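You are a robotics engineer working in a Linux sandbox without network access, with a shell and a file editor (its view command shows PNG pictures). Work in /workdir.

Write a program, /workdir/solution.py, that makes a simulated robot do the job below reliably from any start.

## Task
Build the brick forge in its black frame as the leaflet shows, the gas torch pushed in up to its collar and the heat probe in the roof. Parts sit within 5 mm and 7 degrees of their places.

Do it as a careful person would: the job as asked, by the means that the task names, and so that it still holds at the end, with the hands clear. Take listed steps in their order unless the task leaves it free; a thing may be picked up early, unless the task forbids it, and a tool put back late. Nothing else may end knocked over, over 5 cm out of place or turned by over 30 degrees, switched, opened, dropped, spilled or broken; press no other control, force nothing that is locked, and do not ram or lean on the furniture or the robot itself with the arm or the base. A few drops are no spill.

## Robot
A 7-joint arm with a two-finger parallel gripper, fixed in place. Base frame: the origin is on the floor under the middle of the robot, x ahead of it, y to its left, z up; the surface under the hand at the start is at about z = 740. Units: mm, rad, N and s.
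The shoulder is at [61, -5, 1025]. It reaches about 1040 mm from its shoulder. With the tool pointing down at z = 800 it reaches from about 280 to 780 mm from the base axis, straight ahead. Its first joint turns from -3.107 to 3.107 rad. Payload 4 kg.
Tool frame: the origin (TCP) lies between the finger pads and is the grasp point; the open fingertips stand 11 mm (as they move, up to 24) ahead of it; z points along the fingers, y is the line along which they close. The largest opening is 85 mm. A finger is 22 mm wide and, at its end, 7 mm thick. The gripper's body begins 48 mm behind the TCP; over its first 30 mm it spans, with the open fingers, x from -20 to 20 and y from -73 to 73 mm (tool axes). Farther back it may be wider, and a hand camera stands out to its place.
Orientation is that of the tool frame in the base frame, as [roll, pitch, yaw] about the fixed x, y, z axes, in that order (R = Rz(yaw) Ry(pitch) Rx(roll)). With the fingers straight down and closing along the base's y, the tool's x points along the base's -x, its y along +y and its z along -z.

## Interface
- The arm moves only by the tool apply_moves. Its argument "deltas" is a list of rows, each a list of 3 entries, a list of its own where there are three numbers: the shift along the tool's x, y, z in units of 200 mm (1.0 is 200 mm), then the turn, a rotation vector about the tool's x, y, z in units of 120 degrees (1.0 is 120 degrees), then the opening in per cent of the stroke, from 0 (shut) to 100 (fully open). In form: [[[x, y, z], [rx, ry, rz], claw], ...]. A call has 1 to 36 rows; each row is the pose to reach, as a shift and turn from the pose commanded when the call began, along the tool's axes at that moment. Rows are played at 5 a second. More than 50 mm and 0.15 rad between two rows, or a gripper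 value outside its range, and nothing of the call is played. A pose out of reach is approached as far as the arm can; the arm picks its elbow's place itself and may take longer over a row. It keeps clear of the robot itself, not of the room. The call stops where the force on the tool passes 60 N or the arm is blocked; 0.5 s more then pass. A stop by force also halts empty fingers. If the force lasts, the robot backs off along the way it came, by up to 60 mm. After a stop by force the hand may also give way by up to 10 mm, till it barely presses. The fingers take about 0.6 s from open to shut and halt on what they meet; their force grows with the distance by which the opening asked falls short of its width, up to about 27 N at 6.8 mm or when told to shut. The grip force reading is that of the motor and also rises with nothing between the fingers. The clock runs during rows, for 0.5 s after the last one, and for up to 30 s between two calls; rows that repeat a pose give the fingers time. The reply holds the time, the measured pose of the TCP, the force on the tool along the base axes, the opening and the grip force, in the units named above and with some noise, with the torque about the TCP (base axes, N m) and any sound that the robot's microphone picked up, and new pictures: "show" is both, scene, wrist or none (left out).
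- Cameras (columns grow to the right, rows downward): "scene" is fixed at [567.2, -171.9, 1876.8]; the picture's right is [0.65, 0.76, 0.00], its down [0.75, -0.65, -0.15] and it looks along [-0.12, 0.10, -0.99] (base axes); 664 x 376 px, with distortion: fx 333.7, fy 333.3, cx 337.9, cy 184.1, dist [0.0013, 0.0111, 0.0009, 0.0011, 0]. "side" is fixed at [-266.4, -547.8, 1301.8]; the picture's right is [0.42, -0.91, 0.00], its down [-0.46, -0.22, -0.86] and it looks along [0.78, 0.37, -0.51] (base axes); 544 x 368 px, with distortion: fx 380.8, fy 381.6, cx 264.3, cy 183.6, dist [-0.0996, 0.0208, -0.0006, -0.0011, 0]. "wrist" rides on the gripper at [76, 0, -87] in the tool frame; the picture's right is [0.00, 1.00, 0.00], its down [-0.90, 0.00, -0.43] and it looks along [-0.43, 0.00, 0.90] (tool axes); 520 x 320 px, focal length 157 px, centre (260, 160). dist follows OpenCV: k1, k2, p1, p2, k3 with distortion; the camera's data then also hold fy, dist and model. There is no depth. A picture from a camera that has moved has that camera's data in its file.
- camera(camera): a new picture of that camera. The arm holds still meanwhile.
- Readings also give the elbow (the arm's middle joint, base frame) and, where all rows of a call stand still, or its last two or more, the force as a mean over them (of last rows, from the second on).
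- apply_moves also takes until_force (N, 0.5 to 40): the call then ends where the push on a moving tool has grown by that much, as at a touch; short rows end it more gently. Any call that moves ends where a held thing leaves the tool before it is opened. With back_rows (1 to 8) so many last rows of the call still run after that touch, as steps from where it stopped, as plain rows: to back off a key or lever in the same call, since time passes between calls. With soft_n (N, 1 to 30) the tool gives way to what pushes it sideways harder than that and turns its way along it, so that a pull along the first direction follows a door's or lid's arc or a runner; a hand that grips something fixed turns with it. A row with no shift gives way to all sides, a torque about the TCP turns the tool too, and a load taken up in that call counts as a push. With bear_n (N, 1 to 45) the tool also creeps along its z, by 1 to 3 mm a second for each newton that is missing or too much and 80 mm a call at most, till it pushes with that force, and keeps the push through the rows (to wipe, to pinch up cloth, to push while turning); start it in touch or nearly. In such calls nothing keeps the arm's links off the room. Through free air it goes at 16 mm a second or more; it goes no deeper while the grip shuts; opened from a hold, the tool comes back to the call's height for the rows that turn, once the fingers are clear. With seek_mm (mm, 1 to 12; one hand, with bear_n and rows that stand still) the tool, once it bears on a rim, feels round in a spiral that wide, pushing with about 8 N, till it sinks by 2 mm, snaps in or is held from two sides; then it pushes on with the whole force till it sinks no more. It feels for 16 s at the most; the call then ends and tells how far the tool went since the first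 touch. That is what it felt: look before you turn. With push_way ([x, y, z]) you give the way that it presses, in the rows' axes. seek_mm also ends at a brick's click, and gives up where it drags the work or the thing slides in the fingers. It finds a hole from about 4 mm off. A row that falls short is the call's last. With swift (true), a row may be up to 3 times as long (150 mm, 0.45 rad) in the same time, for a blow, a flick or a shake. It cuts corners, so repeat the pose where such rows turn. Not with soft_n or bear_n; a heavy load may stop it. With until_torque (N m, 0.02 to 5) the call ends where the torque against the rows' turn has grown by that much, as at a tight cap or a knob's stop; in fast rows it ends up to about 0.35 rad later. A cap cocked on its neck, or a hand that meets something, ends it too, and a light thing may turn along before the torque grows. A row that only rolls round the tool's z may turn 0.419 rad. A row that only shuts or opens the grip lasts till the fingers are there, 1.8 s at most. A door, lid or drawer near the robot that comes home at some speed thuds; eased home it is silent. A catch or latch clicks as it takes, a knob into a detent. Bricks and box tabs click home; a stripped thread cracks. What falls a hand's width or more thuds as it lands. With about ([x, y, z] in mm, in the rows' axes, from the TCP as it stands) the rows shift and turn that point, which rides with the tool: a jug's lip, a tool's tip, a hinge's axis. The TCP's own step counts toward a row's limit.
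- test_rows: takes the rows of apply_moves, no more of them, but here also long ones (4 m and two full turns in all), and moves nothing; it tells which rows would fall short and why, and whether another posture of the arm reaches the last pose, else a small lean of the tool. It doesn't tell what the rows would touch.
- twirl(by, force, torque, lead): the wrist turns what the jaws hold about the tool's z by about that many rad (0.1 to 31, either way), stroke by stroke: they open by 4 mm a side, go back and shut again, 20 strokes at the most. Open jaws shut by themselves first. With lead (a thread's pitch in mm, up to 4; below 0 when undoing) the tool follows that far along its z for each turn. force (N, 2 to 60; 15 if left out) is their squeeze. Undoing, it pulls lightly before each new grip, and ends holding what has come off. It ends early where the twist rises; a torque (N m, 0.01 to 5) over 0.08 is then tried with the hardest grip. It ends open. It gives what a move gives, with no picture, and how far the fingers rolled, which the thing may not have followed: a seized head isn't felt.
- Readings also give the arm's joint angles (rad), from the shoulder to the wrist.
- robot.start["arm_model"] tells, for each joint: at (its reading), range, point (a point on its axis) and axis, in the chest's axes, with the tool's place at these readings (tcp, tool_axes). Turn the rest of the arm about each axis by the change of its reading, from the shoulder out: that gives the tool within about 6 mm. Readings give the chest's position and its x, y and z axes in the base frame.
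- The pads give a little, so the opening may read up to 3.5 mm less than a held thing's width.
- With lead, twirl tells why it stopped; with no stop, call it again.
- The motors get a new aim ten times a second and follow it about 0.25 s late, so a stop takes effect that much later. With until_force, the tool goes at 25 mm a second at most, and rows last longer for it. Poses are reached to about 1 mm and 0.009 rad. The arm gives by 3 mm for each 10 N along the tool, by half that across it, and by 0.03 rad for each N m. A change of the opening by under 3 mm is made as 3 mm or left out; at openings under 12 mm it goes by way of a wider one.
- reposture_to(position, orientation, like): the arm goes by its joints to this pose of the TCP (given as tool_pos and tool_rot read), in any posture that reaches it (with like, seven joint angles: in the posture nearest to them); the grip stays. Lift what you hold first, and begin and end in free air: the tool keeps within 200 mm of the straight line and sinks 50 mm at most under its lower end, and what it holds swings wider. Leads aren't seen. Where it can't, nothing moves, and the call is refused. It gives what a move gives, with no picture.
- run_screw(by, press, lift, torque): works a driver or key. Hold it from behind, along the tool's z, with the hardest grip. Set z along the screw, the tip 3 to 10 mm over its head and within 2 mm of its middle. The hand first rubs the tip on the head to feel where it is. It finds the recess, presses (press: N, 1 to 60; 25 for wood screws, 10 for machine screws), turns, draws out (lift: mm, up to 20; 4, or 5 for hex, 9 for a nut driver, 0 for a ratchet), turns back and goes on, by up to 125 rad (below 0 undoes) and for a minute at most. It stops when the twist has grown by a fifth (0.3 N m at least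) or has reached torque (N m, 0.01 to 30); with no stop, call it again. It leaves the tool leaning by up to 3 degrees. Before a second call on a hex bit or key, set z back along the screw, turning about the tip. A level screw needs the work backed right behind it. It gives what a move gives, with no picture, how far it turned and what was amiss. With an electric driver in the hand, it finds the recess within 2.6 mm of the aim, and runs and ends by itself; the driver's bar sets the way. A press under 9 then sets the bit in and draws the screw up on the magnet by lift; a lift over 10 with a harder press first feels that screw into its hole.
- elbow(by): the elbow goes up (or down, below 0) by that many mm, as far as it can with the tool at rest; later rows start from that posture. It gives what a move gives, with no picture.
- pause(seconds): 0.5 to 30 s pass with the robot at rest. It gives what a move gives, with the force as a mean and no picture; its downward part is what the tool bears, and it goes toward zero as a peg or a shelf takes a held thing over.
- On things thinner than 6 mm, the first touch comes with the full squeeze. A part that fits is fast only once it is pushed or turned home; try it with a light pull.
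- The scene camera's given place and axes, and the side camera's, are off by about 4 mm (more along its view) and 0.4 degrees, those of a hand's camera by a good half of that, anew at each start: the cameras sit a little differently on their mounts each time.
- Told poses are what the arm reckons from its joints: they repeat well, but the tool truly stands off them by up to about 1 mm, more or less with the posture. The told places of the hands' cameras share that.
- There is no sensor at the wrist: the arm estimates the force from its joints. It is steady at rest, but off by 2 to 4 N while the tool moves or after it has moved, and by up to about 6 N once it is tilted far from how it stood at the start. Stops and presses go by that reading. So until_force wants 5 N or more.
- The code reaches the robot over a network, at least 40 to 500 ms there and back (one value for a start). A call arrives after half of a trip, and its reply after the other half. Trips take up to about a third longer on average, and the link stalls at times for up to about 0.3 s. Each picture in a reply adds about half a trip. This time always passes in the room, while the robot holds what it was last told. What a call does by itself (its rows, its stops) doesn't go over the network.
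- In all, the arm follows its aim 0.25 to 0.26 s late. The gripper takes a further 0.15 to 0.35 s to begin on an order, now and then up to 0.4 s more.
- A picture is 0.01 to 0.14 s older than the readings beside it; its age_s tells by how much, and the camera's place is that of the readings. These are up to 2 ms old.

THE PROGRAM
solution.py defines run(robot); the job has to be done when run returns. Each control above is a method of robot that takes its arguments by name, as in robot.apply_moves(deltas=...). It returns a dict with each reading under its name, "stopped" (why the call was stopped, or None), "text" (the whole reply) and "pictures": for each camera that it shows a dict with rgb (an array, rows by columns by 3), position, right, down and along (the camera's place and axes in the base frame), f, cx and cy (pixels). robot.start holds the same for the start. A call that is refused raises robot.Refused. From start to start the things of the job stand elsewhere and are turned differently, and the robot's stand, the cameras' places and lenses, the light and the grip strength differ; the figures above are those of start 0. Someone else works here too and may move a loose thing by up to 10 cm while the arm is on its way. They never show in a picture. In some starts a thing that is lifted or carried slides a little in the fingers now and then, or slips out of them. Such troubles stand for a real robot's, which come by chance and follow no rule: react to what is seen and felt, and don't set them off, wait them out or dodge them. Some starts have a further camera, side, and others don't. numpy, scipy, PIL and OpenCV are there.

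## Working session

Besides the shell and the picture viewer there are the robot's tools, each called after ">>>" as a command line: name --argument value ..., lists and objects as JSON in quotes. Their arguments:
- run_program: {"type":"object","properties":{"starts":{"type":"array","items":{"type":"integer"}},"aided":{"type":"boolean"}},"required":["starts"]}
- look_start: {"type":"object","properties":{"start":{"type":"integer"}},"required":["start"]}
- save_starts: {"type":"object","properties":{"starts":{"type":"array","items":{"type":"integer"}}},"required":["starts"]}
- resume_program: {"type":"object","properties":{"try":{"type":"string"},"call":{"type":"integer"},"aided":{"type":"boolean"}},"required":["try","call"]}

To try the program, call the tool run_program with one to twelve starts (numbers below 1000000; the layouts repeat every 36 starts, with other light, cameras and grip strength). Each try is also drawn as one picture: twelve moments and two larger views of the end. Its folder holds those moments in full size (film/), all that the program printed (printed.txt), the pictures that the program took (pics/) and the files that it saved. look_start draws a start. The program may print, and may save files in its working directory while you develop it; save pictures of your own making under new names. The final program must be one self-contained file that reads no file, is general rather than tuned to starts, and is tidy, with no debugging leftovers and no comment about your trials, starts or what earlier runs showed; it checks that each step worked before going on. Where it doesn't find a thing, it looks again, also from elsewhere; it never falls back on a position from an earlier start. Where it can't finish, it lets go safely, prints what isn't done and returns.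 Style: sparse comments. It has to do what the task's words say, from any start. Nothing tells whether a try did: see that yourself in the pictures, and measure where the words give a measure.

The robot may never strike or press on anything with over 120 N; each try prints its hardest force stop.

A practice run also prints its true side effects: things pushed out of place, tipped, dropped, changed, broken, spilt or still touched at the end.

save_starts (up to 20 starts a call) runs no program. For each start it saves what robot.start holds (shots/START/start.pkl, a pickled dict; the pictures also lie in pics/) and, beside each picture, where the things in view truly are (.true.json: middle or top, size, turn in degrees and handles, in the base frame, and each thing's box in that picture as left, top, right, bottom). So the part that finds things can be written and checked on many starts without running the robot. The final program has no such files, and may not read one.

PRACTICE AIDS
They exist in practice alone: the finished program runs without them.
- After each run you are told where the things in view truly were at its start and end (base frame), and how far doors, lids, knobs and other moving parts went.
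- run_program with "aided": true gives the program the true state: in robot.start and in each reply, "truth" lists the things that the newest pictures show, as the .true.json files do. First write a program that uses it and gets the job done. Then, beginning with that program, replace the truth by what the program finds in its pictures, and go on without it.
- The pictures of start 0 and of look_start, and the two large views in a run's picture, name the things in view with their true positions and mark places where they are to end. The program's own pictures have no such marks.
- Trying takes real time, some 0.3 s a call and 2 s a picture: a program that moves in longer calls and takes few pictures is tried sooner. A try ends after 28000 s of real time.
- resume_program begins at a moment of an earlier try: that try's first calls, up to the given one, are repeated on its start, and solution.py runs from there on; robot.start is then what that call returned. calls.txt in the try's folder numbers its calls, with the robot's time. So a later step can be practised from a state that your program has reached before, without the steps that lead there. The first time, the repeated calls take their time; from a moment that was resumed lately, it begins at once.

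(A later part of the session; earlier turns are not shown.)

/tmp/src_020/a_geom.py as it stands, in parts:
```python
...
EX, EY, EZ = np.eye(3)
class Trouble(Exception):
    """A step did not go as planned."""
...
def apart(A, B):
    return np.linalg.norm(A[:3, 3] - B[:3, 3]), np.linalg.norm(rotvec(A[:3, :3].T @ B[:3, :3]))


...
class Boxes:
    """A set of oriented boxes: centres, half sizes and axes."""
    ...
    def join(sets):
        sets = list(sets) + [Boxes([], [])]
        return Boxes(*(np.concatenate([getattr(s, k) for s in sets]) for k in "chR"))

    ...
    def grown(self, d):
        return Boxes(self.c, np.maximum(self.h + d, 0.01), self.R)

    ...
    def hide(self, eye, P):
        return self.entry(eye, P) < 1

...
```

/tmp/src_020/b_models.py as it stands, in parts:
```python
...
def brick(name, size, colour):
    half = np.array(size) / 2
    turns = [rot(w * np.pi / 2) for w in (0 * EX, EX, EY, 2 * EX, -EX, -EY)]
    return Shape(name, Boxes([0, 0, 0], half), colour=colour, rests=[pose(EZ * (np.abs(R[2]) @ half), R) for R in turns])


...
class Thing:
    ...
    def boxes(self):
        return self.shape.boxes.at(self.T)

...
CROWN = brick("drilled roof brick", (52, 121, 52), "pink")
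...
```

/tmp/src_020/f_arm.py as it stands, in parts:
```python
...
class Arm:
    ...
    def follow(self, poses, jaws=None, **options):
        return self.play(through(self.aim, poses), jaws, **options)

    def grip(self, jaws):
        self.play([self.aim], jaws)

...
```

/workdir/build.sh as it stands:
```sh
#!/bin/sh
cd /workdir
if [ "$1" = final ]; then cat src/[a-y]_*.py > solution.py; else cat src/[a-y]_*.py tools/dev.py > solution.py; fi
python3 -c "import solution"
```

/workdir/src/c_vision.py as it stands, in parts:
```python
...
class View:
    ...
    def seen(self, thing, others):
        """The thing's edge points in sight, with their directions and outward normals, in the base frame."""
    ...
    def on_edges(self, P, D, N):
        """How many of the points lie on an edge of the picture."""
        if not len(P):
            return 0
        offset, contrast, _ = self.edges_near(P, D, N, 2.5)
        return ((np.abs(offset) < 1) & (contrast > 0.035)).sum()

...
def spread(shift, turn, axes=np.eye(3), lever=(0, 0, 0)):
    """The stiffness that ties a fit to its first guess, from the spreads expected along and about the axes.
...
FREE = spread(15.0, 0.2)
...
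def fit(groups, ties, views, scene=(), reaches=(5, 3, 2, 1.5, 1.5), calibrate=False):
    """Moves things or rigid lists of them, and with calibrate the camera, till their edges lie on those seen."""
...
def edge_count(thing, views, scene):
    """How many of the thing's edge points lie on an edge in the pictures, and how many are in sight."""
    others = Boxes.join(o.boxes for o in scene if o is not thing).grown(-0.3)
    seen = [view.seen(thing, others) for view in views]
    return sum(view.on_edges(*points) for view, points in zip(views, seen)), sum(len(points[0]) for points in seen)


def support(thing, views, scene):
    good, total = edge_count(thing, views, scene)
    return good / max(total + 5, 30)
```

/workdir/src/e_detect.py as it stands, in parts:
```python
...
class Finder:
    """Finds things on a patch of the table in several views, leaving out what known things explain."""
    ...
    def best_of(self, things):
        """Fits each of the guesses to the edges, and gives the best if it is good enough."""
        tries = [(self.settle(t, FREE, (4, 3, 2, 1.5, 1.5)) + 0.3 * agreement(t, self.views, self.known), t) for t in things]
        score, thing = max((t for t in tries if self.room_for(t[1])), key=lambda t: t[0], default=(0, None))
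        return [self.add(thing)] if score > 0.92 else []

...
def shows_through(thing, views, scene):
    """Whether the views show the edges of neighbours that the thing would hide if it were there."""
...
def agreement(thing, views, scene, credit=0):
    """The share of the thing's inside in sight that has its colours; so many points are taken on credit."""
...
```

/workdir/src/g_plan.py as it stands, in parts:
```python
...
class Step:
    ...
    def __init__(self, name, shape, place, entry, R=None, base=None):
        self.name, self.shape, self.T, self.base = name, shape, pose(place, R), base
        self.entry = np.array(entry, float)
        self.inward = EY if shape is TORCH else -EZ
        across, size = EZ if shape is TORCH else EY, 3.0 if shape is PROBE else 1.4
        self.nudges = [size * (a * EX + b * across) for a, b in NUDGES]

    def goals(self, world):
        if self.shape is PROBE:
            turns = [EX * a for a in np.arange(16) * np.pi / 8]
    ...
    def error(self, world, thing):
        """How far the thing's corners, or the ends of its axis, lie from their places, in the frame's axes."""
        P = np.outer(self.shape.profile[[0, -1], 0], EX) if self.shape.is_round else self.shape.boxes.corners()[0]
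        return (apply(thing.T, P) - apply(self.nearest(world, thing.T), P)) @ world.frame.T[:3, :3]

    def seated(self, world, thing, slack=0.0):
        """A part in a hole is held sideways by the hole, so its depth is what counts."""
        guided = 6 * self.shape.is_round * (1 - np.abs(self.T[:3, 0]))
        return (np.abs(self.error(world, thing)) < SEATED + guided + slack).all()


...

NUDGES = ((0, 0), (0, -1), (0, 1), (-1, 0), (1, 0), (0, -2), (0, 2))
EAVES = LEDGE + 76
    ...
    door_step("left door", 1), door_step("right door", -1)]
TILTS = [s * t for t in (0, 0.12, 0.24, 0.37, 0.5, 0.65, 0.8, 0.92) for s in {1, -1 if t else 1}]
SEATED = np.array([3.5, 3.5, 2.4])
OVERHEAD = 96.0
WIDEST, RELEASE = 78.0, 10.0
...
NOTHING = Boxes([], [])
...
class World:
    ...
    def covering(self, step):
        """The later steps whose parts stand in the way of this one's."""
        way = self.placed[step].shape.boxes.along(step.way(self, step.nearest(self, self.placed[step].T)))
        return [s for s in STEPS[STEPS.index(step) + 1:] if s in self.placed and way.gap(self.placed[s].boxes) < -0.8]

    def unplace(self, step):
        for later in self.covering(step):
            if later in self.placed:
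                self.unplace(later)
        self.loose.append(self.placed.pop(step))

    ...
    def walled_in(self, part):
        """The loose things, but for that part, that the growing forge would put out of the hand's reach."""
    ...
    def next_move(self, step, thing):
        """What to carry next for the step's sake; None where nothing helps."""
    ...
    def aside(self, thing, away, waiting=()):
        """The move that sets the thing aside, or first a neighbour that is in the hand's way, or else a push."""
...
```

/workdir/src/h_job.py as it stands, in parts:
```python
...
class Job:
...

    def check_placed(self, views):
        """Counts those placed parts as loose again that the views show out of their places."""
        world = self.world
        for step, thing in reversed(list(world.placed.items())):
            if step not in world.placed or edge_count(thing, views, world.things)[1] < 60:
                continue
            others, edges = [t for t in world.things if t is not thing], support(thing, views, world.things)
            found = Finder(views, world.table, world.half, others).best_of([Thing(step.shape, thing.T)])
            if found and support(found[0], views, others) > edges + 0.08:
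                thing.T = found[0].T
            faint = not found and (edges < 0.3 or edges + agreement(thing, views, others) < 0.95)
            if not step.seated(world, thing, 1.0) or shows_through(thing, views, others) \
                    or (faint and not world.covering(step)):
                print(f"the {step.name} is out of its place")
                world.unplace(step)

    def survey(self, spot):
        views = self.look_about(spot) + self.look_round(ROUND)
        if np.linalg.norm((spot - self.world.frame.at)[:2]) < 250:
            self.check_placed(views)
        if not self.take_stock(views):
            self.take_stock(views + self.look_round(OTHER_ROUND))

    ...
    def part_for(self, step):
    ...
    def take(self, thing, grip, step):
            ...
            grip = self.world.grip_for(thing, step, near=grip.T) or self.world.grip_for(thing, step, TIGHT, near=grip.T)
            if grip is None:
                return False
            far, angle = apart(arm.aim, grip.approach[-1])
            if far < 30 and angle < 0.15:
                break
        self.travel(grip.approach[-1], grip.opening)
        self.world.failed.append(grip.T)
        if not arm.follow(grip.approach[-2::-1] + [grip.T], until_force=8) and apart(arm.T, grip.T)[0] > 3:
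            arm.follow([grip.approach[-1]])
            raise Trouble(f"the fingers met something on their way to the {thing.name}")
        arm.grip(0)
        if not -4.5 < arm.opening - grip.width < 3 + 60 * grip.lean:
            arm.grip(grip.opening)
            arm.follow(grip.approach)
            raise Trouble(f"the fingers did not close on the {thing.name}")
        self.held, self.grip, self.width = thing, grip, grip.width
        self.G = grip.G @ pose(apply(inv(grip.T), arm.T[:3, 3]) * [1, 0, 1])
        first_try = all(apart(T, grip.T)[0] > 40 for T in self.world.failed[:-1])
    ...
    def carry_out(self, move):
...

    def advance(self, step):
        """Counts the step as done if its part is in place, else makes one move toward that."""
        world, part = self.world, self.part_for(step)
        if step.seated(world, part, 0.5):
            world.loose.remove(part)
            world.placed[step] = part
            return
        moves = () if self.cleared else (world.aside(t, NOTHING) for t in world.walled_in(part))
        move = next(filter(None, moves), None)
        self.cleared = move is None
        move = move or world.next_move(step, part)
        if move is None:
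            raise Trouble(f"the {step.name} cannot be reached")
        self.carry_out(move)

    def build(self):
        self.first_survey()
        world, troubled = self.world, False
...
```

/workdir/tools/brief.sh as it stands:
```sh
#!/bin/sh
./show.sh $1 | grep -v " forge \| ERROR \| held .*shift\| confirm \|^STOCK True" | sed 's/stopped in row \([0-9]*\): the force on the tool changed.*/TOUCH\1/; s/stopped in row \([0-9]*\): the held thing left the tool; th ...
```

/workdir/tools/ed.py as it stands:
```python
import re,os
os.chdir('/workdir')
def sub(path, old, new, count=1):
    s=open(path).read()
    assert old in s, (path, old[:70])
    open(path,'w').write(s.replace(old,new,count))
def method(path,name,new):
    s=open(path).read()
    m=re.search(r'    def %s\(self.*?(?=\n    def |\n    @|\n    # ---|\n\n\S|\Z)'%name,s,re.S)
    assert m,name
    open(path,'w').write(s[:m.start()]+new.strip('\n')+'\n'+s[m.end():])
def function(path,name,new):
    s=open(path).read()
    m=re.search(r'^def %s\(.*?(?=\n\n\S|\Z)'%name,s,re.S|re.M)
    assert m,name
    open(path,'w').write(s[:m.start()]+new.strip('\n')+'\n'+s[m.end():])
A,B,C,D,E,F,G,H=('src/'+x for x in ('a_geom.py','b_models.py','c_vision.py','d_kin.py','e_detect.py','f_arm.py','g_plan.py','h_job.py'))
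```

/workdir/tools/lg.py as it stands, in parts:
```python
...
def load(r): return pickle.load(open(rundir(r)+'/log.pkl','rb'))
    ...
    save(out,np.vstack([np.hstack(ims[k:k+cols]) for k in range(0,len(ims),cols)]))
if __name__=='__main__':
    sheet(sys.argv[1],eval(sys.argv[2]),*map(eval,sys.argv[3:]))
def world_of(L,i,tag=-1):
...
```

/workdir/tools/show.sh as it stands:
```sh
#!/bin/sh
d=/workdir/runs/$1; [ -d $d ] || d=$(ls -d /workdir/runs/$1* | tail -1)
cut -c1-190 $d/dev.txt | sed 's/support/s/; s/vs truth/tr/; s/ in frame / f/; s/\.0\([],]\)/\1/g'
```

```bash
cd /workdir/tools && cat > cp1.py <<'EOF'
from lg import *
def through_counts(thing, views, scene):
    others, good, total = [t for t in scene if t is not thing], 0, 0
    for other in (t for t in others if t.shape.colour and np.linalg.norm(t.at - thing.at) < 160):
        screen = Boxes.join(t.boxes for t in others if t is not other).grown(-0.3)
        for view in views:
            P, D, N = view.seen(other, screen)
            hidden = thing.boxes.grown(-4).hide(view.T[:3, 3], P)
            good, total = good + view.on_edges(P[hidden], D[hidden], N[hidden]), total + hidden.sum()
    return good,total
def groups(L):
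    idx=[i for i,p in enumerate(L) if any(n['tag']=='placed' for n in p['notes'])]
    out=[]
    for i in idx:
        T=[n for n in L[i]['notes'] if n['tag']=='placed'][0]
        key=str([(a,b.round(3).tolist()) for a,b,_ in T['things']])
        if out and out[-1][0]==key and i==out[-1][1][-1]+1: out[-1][1].append(i)
        else: out.append((key,[i]))
    return [g for _,g in out]
def before(L,g):
    k=g[0]-1
    while not L[k]['notes']: k-=1
    w,v,held,n=world_of(L,k)
    views=[View(L[i],v.camera,L[i]['tool'],L[i]['opening']) for i in g]
    return w,views
if __name__=='__main__':
  for r in sys.argv[1:]:
    L=load(r)
    for g in groups(L):
        w,views=before(L,g); print(r,g)
        for step,thing in w.placed.items():
            good,total=edge_count(thing,views,w.things); others=[t for t in w.things if t is not thing]
            if total<60: continue
            found=Finder(views,w.table,w.half,others).best_of([Thing(step.shape,thing.T)])
            tr=[x for i in g for x in L[i]['truth'] if thing.name in x['name']]
            tr=min(tr,key=lambda x:np.linalg.norm(thing.at-x['centre']))['centre'] if tr else np.zeros(3)
            s=f'   {step.name:20s} {good}/{total} agree {agreement(thing,views,others):.2f} through {through_counts(thing,views,others)} err {np.abs(step.error(w,thing)).max(0).round(1)} tr {(thing.at-tr).round(1)}'
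            if found: s+=f' | found {support(found[0],views,others):.2f} vs {support(thing,views,others):.2f} err {np.abs(step.error(w,found[0])).max(0).round(1)} tr {(found[0].at-tr).round(1)}'
            print(s.replace('np.int64',''))
EOF
python3 cp1.py 021_start10 021_start35 | cut -c1-210 | head -60;  ./brief.sh 021_start2
```

```text
021_start10 [35, 36, 37, 38, 39, 40, 41, 42]
   hearth slab          208/244 agree 0.90 through ((2), (50)) err [0.3 0.1 0.5] tr [-1.2  0.3 -0.3] | found 0.94 vs 0.84 err [0.6 1.9 4.6] tr [-0.5  0.9 -1.7]
   plain wall           547/576 agree 0.92 through ((90), (443)) err [0.6 0.9 0.6] tr [-0.2 -0.5 -0.4] | found 0.94 vs 0.94 err [0.5 1.  0.7] tr [-0.4 -0.4  0.1]
   drilled wall         561/577 agree 0.94 through ((39), (362)) err [0.3 0.7 1.1] tr [0.  0.2 0. ] | found 0.96 vs 0.96 err [0.  0.7 1.4] tr [0.  0.1 0.9]
   back brick           320/394 agree 0.96 through ((19), (179)) err [0.8 0.5 0.1] tr [-0.4  0.5 -0.2] | found 0.83 vs 0.80 err [0.7 1.4 1.3] tr [-0.6  0.4 -0. ]
021_start35 [92, 93, 94]
   back roof brick      206/247 agree 0.98 through ((23), (321)) err [1.  0.6 0.2] tr [-0.9  0.3 -0.1] | found 0.82 vs 0.82 err [1.3 0.8 0.4] tr [-0.8  0.1 -0.1]
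   front roof brick     198/223 agree 0.95 through ((13), (300)) err [1.4 0.2 0.1] tr [-1.1  0.9 -0.3] | found 0.93 vs 0.87 err [1.5 0.9 1. ] tr [-1.1  0.1  0.1]
   drilled roof brick   245/321 agree 0.95 through ((26), (290)) err [0.3 0.1 0.4] tr [-0.  -0.2 -0. ]
   gas torch            180/197 agree 0.95 through ((10), (32)) err [0.8 0.8 1. ] tr [-0.7  1.1  0.4]
   heat probe           35/114 agree 0.91 through ((0), (3)) err [1.4 0.1 0.2] tr [ 2.4 -1.3  0.4]
   left door            66/74 agree 0.98 through ((0), (11)) err [1.  0.3 0.1] tr [-1.   0.6  0.2] | found 0.87 vs 0.84 err [1.6 0.5 1.1] tr [-1.4  0.4  1. ]
   right door           108/124 agree 0.96 through ((4), (17)) err [0.5 0.3 0. ] tr [-0.5  0.5  0.2] | found 0.90 vs 0.84 err [2.4 0.5 1.3] tr [-1.4  0.2  0.9]
021_start35 [95, 96, 97, 98, 99, 100]
   plain wall           13/70 agree 0.00 through (0, (0)) err [0.7 1.1 0.5] tr [-1.4  1.  -0.4] | found 0.90 vs 0.17 err [0.5 2.6 0.6] tr [-1.1  2.1 -0.5]
   drilled wall         23/93 agree 0.84 through (0, (0)) err [0.7 1.1 0.9] tr [ 0.6 -0.7  0.2]
   back roof brick      385/494 agree 0.97 through ((61), (643)) err [1.  0.6 0.2] tr [-0.9  0.3 -0.1] | found 0.82 vs 0.77 err [1.1 0.5 0.7] tr [-0.9  0.4  0. ]
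   front roof brick     407/446 agree 0.95 through ((23), (613)) err [1.4 0.2 0.1] tr [-1.1  0.9 -0.3] | found 0.94 vs 0.90 err [1.6 0.6 1.6] tr [-0.8  0.5  0.5]
   drilled roof brick   446/642 agree 0.94 through ((42), (578)) err [0.3 0.1 0.4] tr [-0.  -0.2 -0. ]
   gas torch            367/396 agree 0.97 through ((17), (64)) err [0.8 0.8 1. ] tr [-0.7  1.1  0.4]
   left door            126/146 agree 0.97 through ((0), (22)) err [1.  0.3 0.1] tr [-1.   0.6  0.2] | found 0.94 vs 0.83 err [1.6 0.6 1.5] tr [-1.3  0.5  1.2]
   right door           192/246 agree 0.96 through ((7), (34)) err [0.5 0.3 0. ] tr [-0.5  0.5  0.2] | found 0.91 vs 0.76 err [1.8 0.5 1.7] tr [-1.2  0.4  1.3]
   heat probe           70/227 agree 0.96 through ((0), (6)) err [1.4 0.1 0.2] tr [ 2.4 -1.3  0.4]
021_start35 [101, 102, 103]
   back roof brick      191/245 agree 0.97 through ((34), (322)) err [1.  0.6 0.2] tr [-0.9  0.3 -0.1] | found 0.79 vs 0.76 err [1.3 0.5 0.5] tr [-0.8  0.4 -0.1]
   front roof brick     198/223 agree 0.94 through ((11), (304)) err [1.4 0.2 0.1] tr [-1.1  0.9 -0.3] | found 0.94 vs 0.87 err [1.6 0.8 1.8] tr [-0.8  0.3  0.5]
   drilled roof brick   238/321 agree 0.92 through ((22), (288)) err [0.3 0.1 0.4] tr [-0.  -0.2 -0. ]
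   gas torch            183/201 agree 0.94 through ((7), (34)) err [0.8 0.8 1. ] tr [-0.7  1.1  0.4]
   left door            66/72 agree 0.98 through ((1), (11)) err [1.8 0.5 1.5] tr [-1.2  0.4  1.2] | found 0.91 vs 0.86 err [1.4 0.9 1.5] tr [-1.6  0.6  1. ]
   right door           112/123 agree 0.94 through ((4), (16)) err [2.  0.4 1.6] tr [-1.3  0.4  1.2] | found 0.87 vs 0.88 err [1.9 0.4 1.5] tr [-1.3  0.2  1.2]
   heat probe           39/113 agree 0.92 through ((0), (3)) err [1.4 0.1 0.2] tr [ 2.4 -1.3  0.4]
  ANYWHERE heat probe ('[720,11,750]', '[-0.13,0,0.99]', np.float64(0.92), 'tr [-0.7,-0.9,0.4] tilt 82')
  ANYWHERE gas torch ('[544,-215,776]', '[0.04,0,1]', np.float64(0.83), 'tr [-0.5,-0.4,0.4] tilt 0')
FRAME [574.1,110.4,740] -0.02 moved [-0.5,0.7,-0] mount [0.6,-2,-0.5,5.6,1.3,-3.1]
MOVE hearth slab -> hearth slab c0.9 w55.0 o81 G [0,0,17] z [0,-0,-1] @69
   t77 play 2 jaws 0/0.0 [9] off [0.3,-0.2,58.4] [2,-0,-5] F [1,-1,2] LEFT1 ['heard: thud']
TROUBLE the hearth slab has slipped out of the fingers
PLACED
  ANYWHERE hearth slab ('[573,110,765]', '[-0,0.01,-1]', np.float64(0.84), 'tr [-1.5,-0.2,0.4] tilt 0')
MOVE wall -> plain wall c0.4 w32.0 o58 G [0,0,33] z [-0,-0,-1] @140
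MOVE wall -> drilled wall c0.4 w32.0 o58 G [0,0,33] z [-0,-0,-1] @174
   t171 play 8 jaws 0/0.0  off [0.5,0.1,-21.4] [0,-2,3] F [1,-2,1] LEFT7 
TROUBLE the wall has slipped out of the fingers
MOVE wall -> drilled wall c0.4 w32.0 o58 G [0,0,33] z [-0,-0,-1] @218
   t231 play 8 jaws 0/0.0  off [0.3,-0.2,-37] [0,-0,-1] F [0,-0,-0] LEFT6 
TROUBLE the wall has slipped out of the fingers
MOVE wall -> drilled wall c0.4 w32.0 o58 G [0,0,33] z [-0,-0,-1] @266
MOVE back -> back c0.4 w32.0 o58 G [0,0,25] z [0,0,-1] @310
MOVE roof -> back roof c0.7 w48.0 o74 G [0,3,17] z [0.01,0.24,-0.97] @349
   t362 play 10 jaws 0/32.4  off [-2.7,12.4,-0] [14,-15,98] F [-2,0,0] stopped in row 10: the held thing left the tool; the command ['heard:
TROUBLE the roof has slipped out of the fingers
MOVE roof -> back roof c0.7 w48.0 o74 G [0,-3,17] z [-0.05,0.23,-0.97] @403
MOVE roof -> front roof c0.4 w48.0 o74 G [0,0,9] z [-0,-0,-1] @440
MOVE drilled roof -> drilled roof c0.9 w52.0 o78 G [0,0,33] z [-0,0,-1] @476
   t486 play 8 jaws 0/0.0  off [-0.8,-0.2,-0.9] [-4,1,0] F [1,-1,-1] LEFT8 
TROUBLE the drilled roof has slipped out of the fingers
MOVE drilled roof -> drilled roof c0.9 w52.0 o78 G [0,0,33] z [-0,0,-1] @524
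MOVE gas torch -> aside c0.4 w21 o47 G [10,0,11] z [-0,0.04,-1] @574
   t596 play 1 jaws 0/20.8 [6] off [0.4,-0.7,3.1] [0,2,-5] F [0,-0,-3] TOUCH1
MOVE gas torch -> gas torch c0.2 w21 o47 G [27,0,11] z [-0.03,0.21,-0.98] @618
MOVE heat probe -> heat probe c1.1 w28 o36 G [-47,-0,16] z [-0.07,-0.51,-0.85] @654
MOVE door -> left door c1.6 w40.0 o48 G [12,0,48] z [0.43,-0.21,-0.88] @697
   t709 play 4 jaws 0/40.0 [9] off [-0,0.4,14.3] [-3,-5,-1] F [-4,-2,-2] TOUCH3
   t715 play 4 jaws 0/40.0 [9] off [0,0.7,1.6] [6,2,0] F [-7,-2,2]  
MOVE door -> right door c1.0 w40.0 o66 G [7,0,43] z [0.07,-0.09,-0.99] @747
PLACED 0.00 0.50 0.80 0.93 0.92
MOVE heat probe -> aside c1.0 w28 o54 G [-50,-0,11] z [0.56,-0.23,-0.8] @801
MOVE drilled roof -> aside c0.9 w52.0 o78 G [0,0,33] z [0,-0,-1] @833
   t831 play 1 jaws 0/52.1 [6] off [1,-0.1,1.3] [-7,4,0] F [1,-1,-4] TOUCH1
MOVE roof -> aside c0.6 w48.0 o74 G [0,0,17] z [-0,0,-1] @872
MOVE roof -> aside c0.4 w48.0 o74 G [0,0,9] z [0,-0,-1] @907
MOVE back -> aside c0.4 w32.0 o58 G [0,0,25] z [-0,-0,-1] @942
   t923 play 5 jaws 0/0.0  off [1,-0.7,-0.4] [2,-1,-1] F [1,-1,-1] LEFT5 
TROUBLE the back has slipped out of the fingers
PLACED 0.59 0.77 0.87 0.86 0.88
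  ANYWHERE back
STOCK False 5 ['leafl', 'probe', 'torch', 'clutt'] holes [0.09,2.56] crown [[0.01,0.26],[2.18,2.2]]
  ANYWHERE back
STOCK False 5 ['leafl', 'probe', 'torch', 'clutt', 'clutt'] holes [0.1,4.53] crown [[0.01,0.33],[3.63,3.71]]
MOVE wall -> plain wall c0.4 w32.0 o58 G [0,0,33] z [-0.02,0.02,-1] @1020
   t1016 play 2 jaws 0/32.1 [9] off [0.1,0,12.1] [0,-4,4] F [1,0,-2] TOUCH2
   t1018 play 6 jaws 0/32.1 [9] off [-4.3,-17.4,49.6] [-2,0,-0] F [2,-1,-3] TOUCH1
   t1020 play 1 jaws 0/32.1 [15] off [0.4,-0.2,12.4] [-2,0,-0] F [2,-0,-3] TOUCH1
   t1022 play 1 jaws 0/32.1 [9] off [0.3,-0.1,12.4] [-2,0,-0] F [1,-1,-4] TOUCH1
   t1024 play 6 jaws 0/32.1 [9] off [-4.2,-15.9,49.1] [-8,1,1] F [1,-1,-4] TOUCH1
   t1025 play 1 jaws 0/32.1 [15] off [0.4,0.3,11.9] [3,3,8] F [1,-2,-4] TOUCH1
   t1027 play 1 jaws 0/32.1 [9] off [0,1.1,11.9] [-8,1,-0] F [0,-2,-3] TOUCH1
   t1028 play 6 jaws 0/32.1 [9] off [-4,-18.5,49.5] [-4,0,5] F [1,-1,-3] TOUCH1
   t1030 play 1 jaws 0/32.1 [15] off [0.3,-1.4,12.4] [-4,0,5] F [2,0,-2] TOUCH1
   t1032 play 1 jaws 0/32.1 [9] off [0.1,-1.4,12.4] [-4,0,5] F [2,1,-3] TOUCH1
   t1034 play 6 jaws 0/32.1 [9] off [-3.3,-17.2,49.7] [-3,5,6] F [2,-1,-4] TOUCH1
   t1036 play 1 jaws 0/32.1 [15] off [1.4,-0,12.5] [-4,3,6] F [1,-2,-3] TOUCH1
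   t1037 play 1 jaws 0/32.1 [9] off [1.2,-0.4,12.5] [-4,3,6] F [1,-2,-3] TOUCH1
   t1038 play 6 jaws 0/32.1 [9] off [-5.4,-16.9,50.3] [-4,3,7] F [1,-1,-3] TOUCH1
   t1040 play 1 jaws 0/32.1 [15] off [-0.4,-0.1,13.1] [-2,0,3] F [2,-2,-3] TOUCH1
   t1042 play 1 jaws 0/32.1 [9] off [-0.5,0.1,13.1] [-2,0,3] F [1,-1,-4] TOUCH1
   t1044 play 6 jaws 0/32.1 [9] off [-4,-14.9,49.7] [-3,0,3] F [1,0,-4] TOUCH1
   t1046 play 1 jaws 0/32.1 [15] off [0.6,2.2,12.5] [-2,0,3] F [1,-1,-4] TOUCH1
   t1047 play 1 jaws 0/32.1 [9] off [0.5,2.1,12.5] [-3,0,3] F [0,-0,-4] TOUCH1
   t1049 play 6 jaws 0/32.1 [9] off [-4,-20,49.5] [-7,2,7] F [2,0,-3] TOUCH1
   t1051 play 1 jaws 0/32.1 [15] off [0.5,-2.3,12.4] [-9,4,3] F [0,-2,-2] TOUCH1
TROUBLE the plain wall does not go into its place
PLACED 0.64 0.93 0.91 0.87 0.91
  ANYWHERE back ('[586,111,792]', '[1,0.02,-0]', np.float64(0.87), 'tr [-0.6,0.2,0.4] tilt 90')
MOVE back -> aside c0.7 w59.5 o85 G [15,0,0] z [-0,-0.02,-1] @1140
   t1138 play 1 jaws 0/59.7 [6] off [-1.2,-0.1,4.4] [3,-2,1] F [2,-0,1] TOUCH1
MOVE wall -> plain wall c0.4 w32.0 o58 G [0,0,33] z [0,0,-1] @1169
MOVE back -> aside c1.2 w54.0 o80 G [14,0,6] z [-0.27,0.54,-0.8] @1199
MOVE back -> back c0.4 w32.0 o58 G [0,0,25] z [0,0,-1] @1231
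MOVE roof -> back roof c0.6 w48.0 o74 G [0,0,17] z [0,0,-1] @1258
MOVE roof -> front roof c0.4 w48.0 o74 G [0,0,9] z [0,0,-1] @1285
MOVE drilled roof -> drilled roof c0.9 w52.0 o78 G [0,0,33] z [0,0,-1] @1312
MOVE heat probe -> heat probe c1.0 w28 o54 G [-48,-0,12] z [0.61,-0.06,-0.79] @1351
PLACED 0.00 0.39 0.68 0.90 0.87 0.73 0.72 0.81 0.93 0.90 0.46
END @1419
```

```bash
cd /workdir/tools && python3 - <<'EOF'
from ed import *
method(H,'check_placed','''
    def check_placed(self, views):
        """Counts those placed parts as loose again that the views show out of their places."""
        world = self.world
        for step, thing in reversed(list(world.placed.items())):
            good, total = edge_count(thing, views, world.things)
            if total < 60:
                continue
            others, before = [t for t in world.things if t is not thing], thing.T
            for tie in (spread((6, 6, 0.3), (0.003, 0.003, 0.06)), FREE):
                twin = Thing(step.shape, thing.T)
                fit([twin], [tie], views, others, (4, 3, 2, 1.5, 1.5))
                better = edge_count(twin, views, others)[0]
                if better > good + 0.15 * total + 20:
                    thing.T, good = twin.T, better
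            covered, share = world.covering(step), good / total
            moved = thing.T is not before and not step.seated(world, thing, 1.0) and (total > 200 or not covered)
            faint = not covered and (share < 0.3 or share + agreement(thing, views, others) < 0.95)
            if moved or faint or shows_through(thing, views, others):
                print(f"the {step.name} is out of its place")
                world.unplace(step)
''')
method(H,'advance','''
    def advance(self, step):
        """Makes one move toward the step's end, or counts it as done if its part is in place."""
        world, part, move = self.world, self.part_for(step), None
        if not step.seated(world, part, 0.5):
            moves = () if self.cleared else (world.aside(t, NOTHING) for t in world.walled_in(part))
            move = next(filter(None, moves), None)
            self.cleared = move is None
            move = move or world.next_move(step, part)
        if move:
            self.carry_out(move)
        elif step.seated(world, part, 2.5):
            world.loose.remove(part)
            world.placed[step] = part
        else:
            raise Trouble(f"the {step.name} cannot be reached")
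''')
EOF
cat > cp2.py <<'EOF'
from cp1 import *
for r in sys.argv[1:]:
    L=load(r)
    for g in groups(L):
        w,views=before(L,g); j=Job.__new__(Job); j.world=w
        old={t:t.T for t in w.placed.values()}; n=len(w.placed)
        j.check_placed(views); out=[]
        for t,T in old.items():
            if t.T is not T:
                tr=[x for i in g for x in L[i]['truth'] if t.name in x['name']]
                tr=min(tr,key=lambda x:np.linalg.norm(t.at-x['centre']))['centre'] if tr else np.zeros(3)
                out.append(f'{t.name} {(T[:3,3]-tr).round(1)}->{(t.at-tr).round(1)}')
        print(r,g[0],n,len(w.placed),*out,flush=True)
EOF
(python3 cp2.py 021_start10 021_start35 021_start2 021_start33 021_start7 021_start16 021_start22 021_start14 021_start32 > /tmp/a.txt 2>&1 &  python3 cp2.py 020_start16 020_start17 020_start21 020_start23 020_start26 017_start15 019_start15 017_start6 017_start13 017_start3 017_start9 > /tmp/b.txt 2>&1; wait); cat /tmp/a.txt /tmp/b.txt; ./brief.sh 021_start7 | grep -B3 -A6 "did not close";  ./show.sh 021_start35 | grep -B2 -A3 "TROUBLE"
```

```text
021_start10 35 4 4
021_start35 92 11 11 heat probe [ 2.4 -1.3  0.4]->[-0.3 -0.2  0.3]
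021_start35 95 11 11 wall brick [-1.4  1.  -0.4]->[-1.2  2.3 -0.4] wall brick [ 0.6 -0.7  0.2]->[ 0.3 -0.5  0.1] drilled roof brick [-0.  -0.2 -0. ]->[-0.9  0.5  0.8] heat probe [ 2.4 -1.3  0.4]->[-0.3  0.   0.3]
021_start35 101 11 11 drilled roof brick [-0.  -0.2 -0. ]->[-0.9  0.5  0.6] heat probe [ 2.4 -1.3  0.4]->[-0.3 -0.1  0.3]
021_start2 11 0 0
021_start2 126 11 11 drilled roof brick [-1.3 -0.2  0.1]->[-0.4  0.2  0.5]
021_start2 147 6 6 wall brick [-0.8 -1.   0.1]->[-0.9  0.1  0.9] wall brick [ 2.3 -0.8  0.9]->[-0.8  0.2  0.5]
021_start2 178 5 5
021_start2 230 11 11 gas torch [-2.3  0.6  0.2]->[-1.2  0.6  0. ] heat probe [-1.5  2.5 -0. ]->[-0.9  0.7 -0.1]
021_start33 33 2 2
021_start33 68 6 6
021_start33 100 7 7 wall brick [-0.  -0.5 -0.3]->[-0.2 -1.3 -0. ]
021_start33 136 11 11
021_start7 98 11 11
021_start16 80 11 11 wall brick [ 0.6  1.1 -0.2]->[-2.7  0.5  0.5]
021_start22 86 11 11 drilled roof brick [-0.8 -1.7 -0.2]->[-0.1  0.1 -0. ]
021_start14 78 11 11 heat probe [-0.9  1.   0.6]->[ 0.  -0.7  0.4]
021_start32 83 11 11
020_start16 72 11 11 drilled roof brick [-0.9 -1.9 -0.1]->[0.5 0.6 0.2] heat probe [ 0.2 -2.4 -0. ]->[-0.3  0.1 -0.1]
the left door is out of its place
020_start17 90 10 9 roof brick [-2.7 -0.1 -0.1]->[-1.1  0.5 -0.2] door brick [ 0.1 -2.1 -0.8]->[-0.1  1.6 -0.2]
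020_start17 112 11 11
020_start21 38 3 3
020_start21 83 9 9 wall brick [-0.9 -0.3 -0.3]->[-0.6  1.3  0.1]
020_start21 101 11 11
020_start23 81 10 10
020_start23 94 11 11
020_start26 72 11 11 heat probe [-1.   0.7  0.6]->[ 0.1 -0.3  0.4]
017_start15 74 9 9 wall brick [ 0.3 -0.1 -0.1]->[-1.3  0.5 -0.1] roof brick [ 4.1 -0.2 -0.4]->[ 0.7 -0.4 -0.2] heat probe [1.2 0.5 0.3]->[0.  0.1 0.1]
019_start15 2 9 9 roof brick [ 4.1 -0.2 -0.4]->[ 0.7 -0.3 -0.2] heat probe [1.2 0.5 0.3]->[ 0.2  0.  -0. ]
019_start15 23 11 11 drilled roof brick [ 0.9 -1.2 -0.4]->[ 0.  -0.3 -0.1]
017_start6 80 11 11 heat probe [-1.   2.1  0.3]->[0.4 0.6 0.3]
017_start13 94 11 11 drilled roof brick [-1.   0.5 -0.2]->[0.6 0.4 0.3]
017_start3 70 11 11
017_start9 69 11 11
   t338 play 4 jaws 78/79.2 [8] off [1.7,1.1,4.5] [9,4,-4] F [-0,-2,7]  
   t340 play 1 jaws 0/0.0  off [4.5,4.1,15.9] [21,7,-1] F [2,1,17]  
   t344 play 4 jaws 78/78.4  off [-4.1,-3.8,-16.4] [-21,-4,-0] F [-0,-2,1]  
TROUBLE the fingers did not close on the drilled roof
  NOT STAYING drilled roof [761,132,766] 0.10 0.33
MOVE drilled roof -> drilled roof c3.1 w52.0 o70 G [0,-28,33] z [0.05,-0.11,-0.99] @412
MOVE gas torch -> gas torch c0.2 w21 o47 G [27,0,11] z [0.14,-0.15,-0.98] @458
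MOVE heat probe -> heat probe c1.1 w28 o54 G [-47,-0,16] z [0.1,0.51,-0.85] @521
MOVE door -> left door c0.7 w40.0 o66 G [2,0,43] z [0.12,0.01,-0.99] @572
MOVE door -> right door c1.0 w40.0 o66 G [7,0,43] z [0.09,-0.08,-0.99] @619
  #61 ERROR heat probe mean [1.4,-0.1,0.2] max [1.4,0.1,0.2] tr [2.6,-0.9,0.5] tilt 0
MOVE door brick -> left door cost 1.1 width 40.0 open 48 G [-8,0,43] z [0.24,0.03,-0.97] real 469
TROUBLE something new lies near the door brick
STOCK True 2 ['leafl', 'probe', 'torch', 'clutt', 'clutt'] holes crown
MOVE door brick -> left door cost 1.1 width 40.0 open 48 G [-8,0,43] z [0.24,0.03,-0.97] real 511
TROUBLE something new lies near the door brick
STOCK True 2 ['leafl', 'probe', 'torch', 'clutt', 'clutt'] holes crown
MOVE door brick -> left door cost 1.1 width 40.0 open 48 G [-8,0,43] z [0.24,0.03,-0.97] real 546
  #80 confirm door brick [816,0,781] moved [-0.3,-0.2,-0] s 0.93 colour 0.94 tr [-1,1,-0] tilt 0
```

```bash
cd /workdir/tools && python3 - <<'EOF'
from ed import *
sub(H,'''        if not arm.follow(grip.approach[-2::-1] + [grip.T], until_force=8) and apart(arm.T, grip.T)[0] > 3:
''','''        arm.follow(grip.approach[-2::-1] + [grip.T], until_force=8)
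        if apart(arm.T, grip.T)[0] > 3.2:
''')
sub(G,'''        """A part in a hole is held sideways by the hole, so its depth is what counts."""
        guided = 6 * self.shape.is_round * (1 - np.abs(self.T[:3, 0]))
        return (np.abs(self.error(world, thing)) < SEATED + guided + slack).all()
''','''        return (np.abs(self.error(world, thing)) < self.play + slack).all()
''')
sub(G,'''        self.nudges = [size * (a * EX + b * across) for a, b in NUDGES]
''','''        self.nudges = [size * (a * EX + b * across) for a, b in NUDGES]
        # A part in a hole is guided by it, and the probe adds its own play to that of its brick.
        self.play = SEATED + 6 * shape.is_round * (1 - np.abs(self.inward)) - 0.9 * (shape is CROWN) * EY
''')
sub(G,'''NUDGES = ((0, 0)''','''SEATED = np.array([3.5, 3.5, 2.4])
NUDGES = ((0, 0)''')
sub(G,'''for s in {1, -1 if t else 1}]
SEATED = np.array([3.5, 3.5, 2.4])
''','''for s in {1, -1 if t else 1}]
''')
EOF
cd .. && ./build.sh
```

```text
(no output)
```

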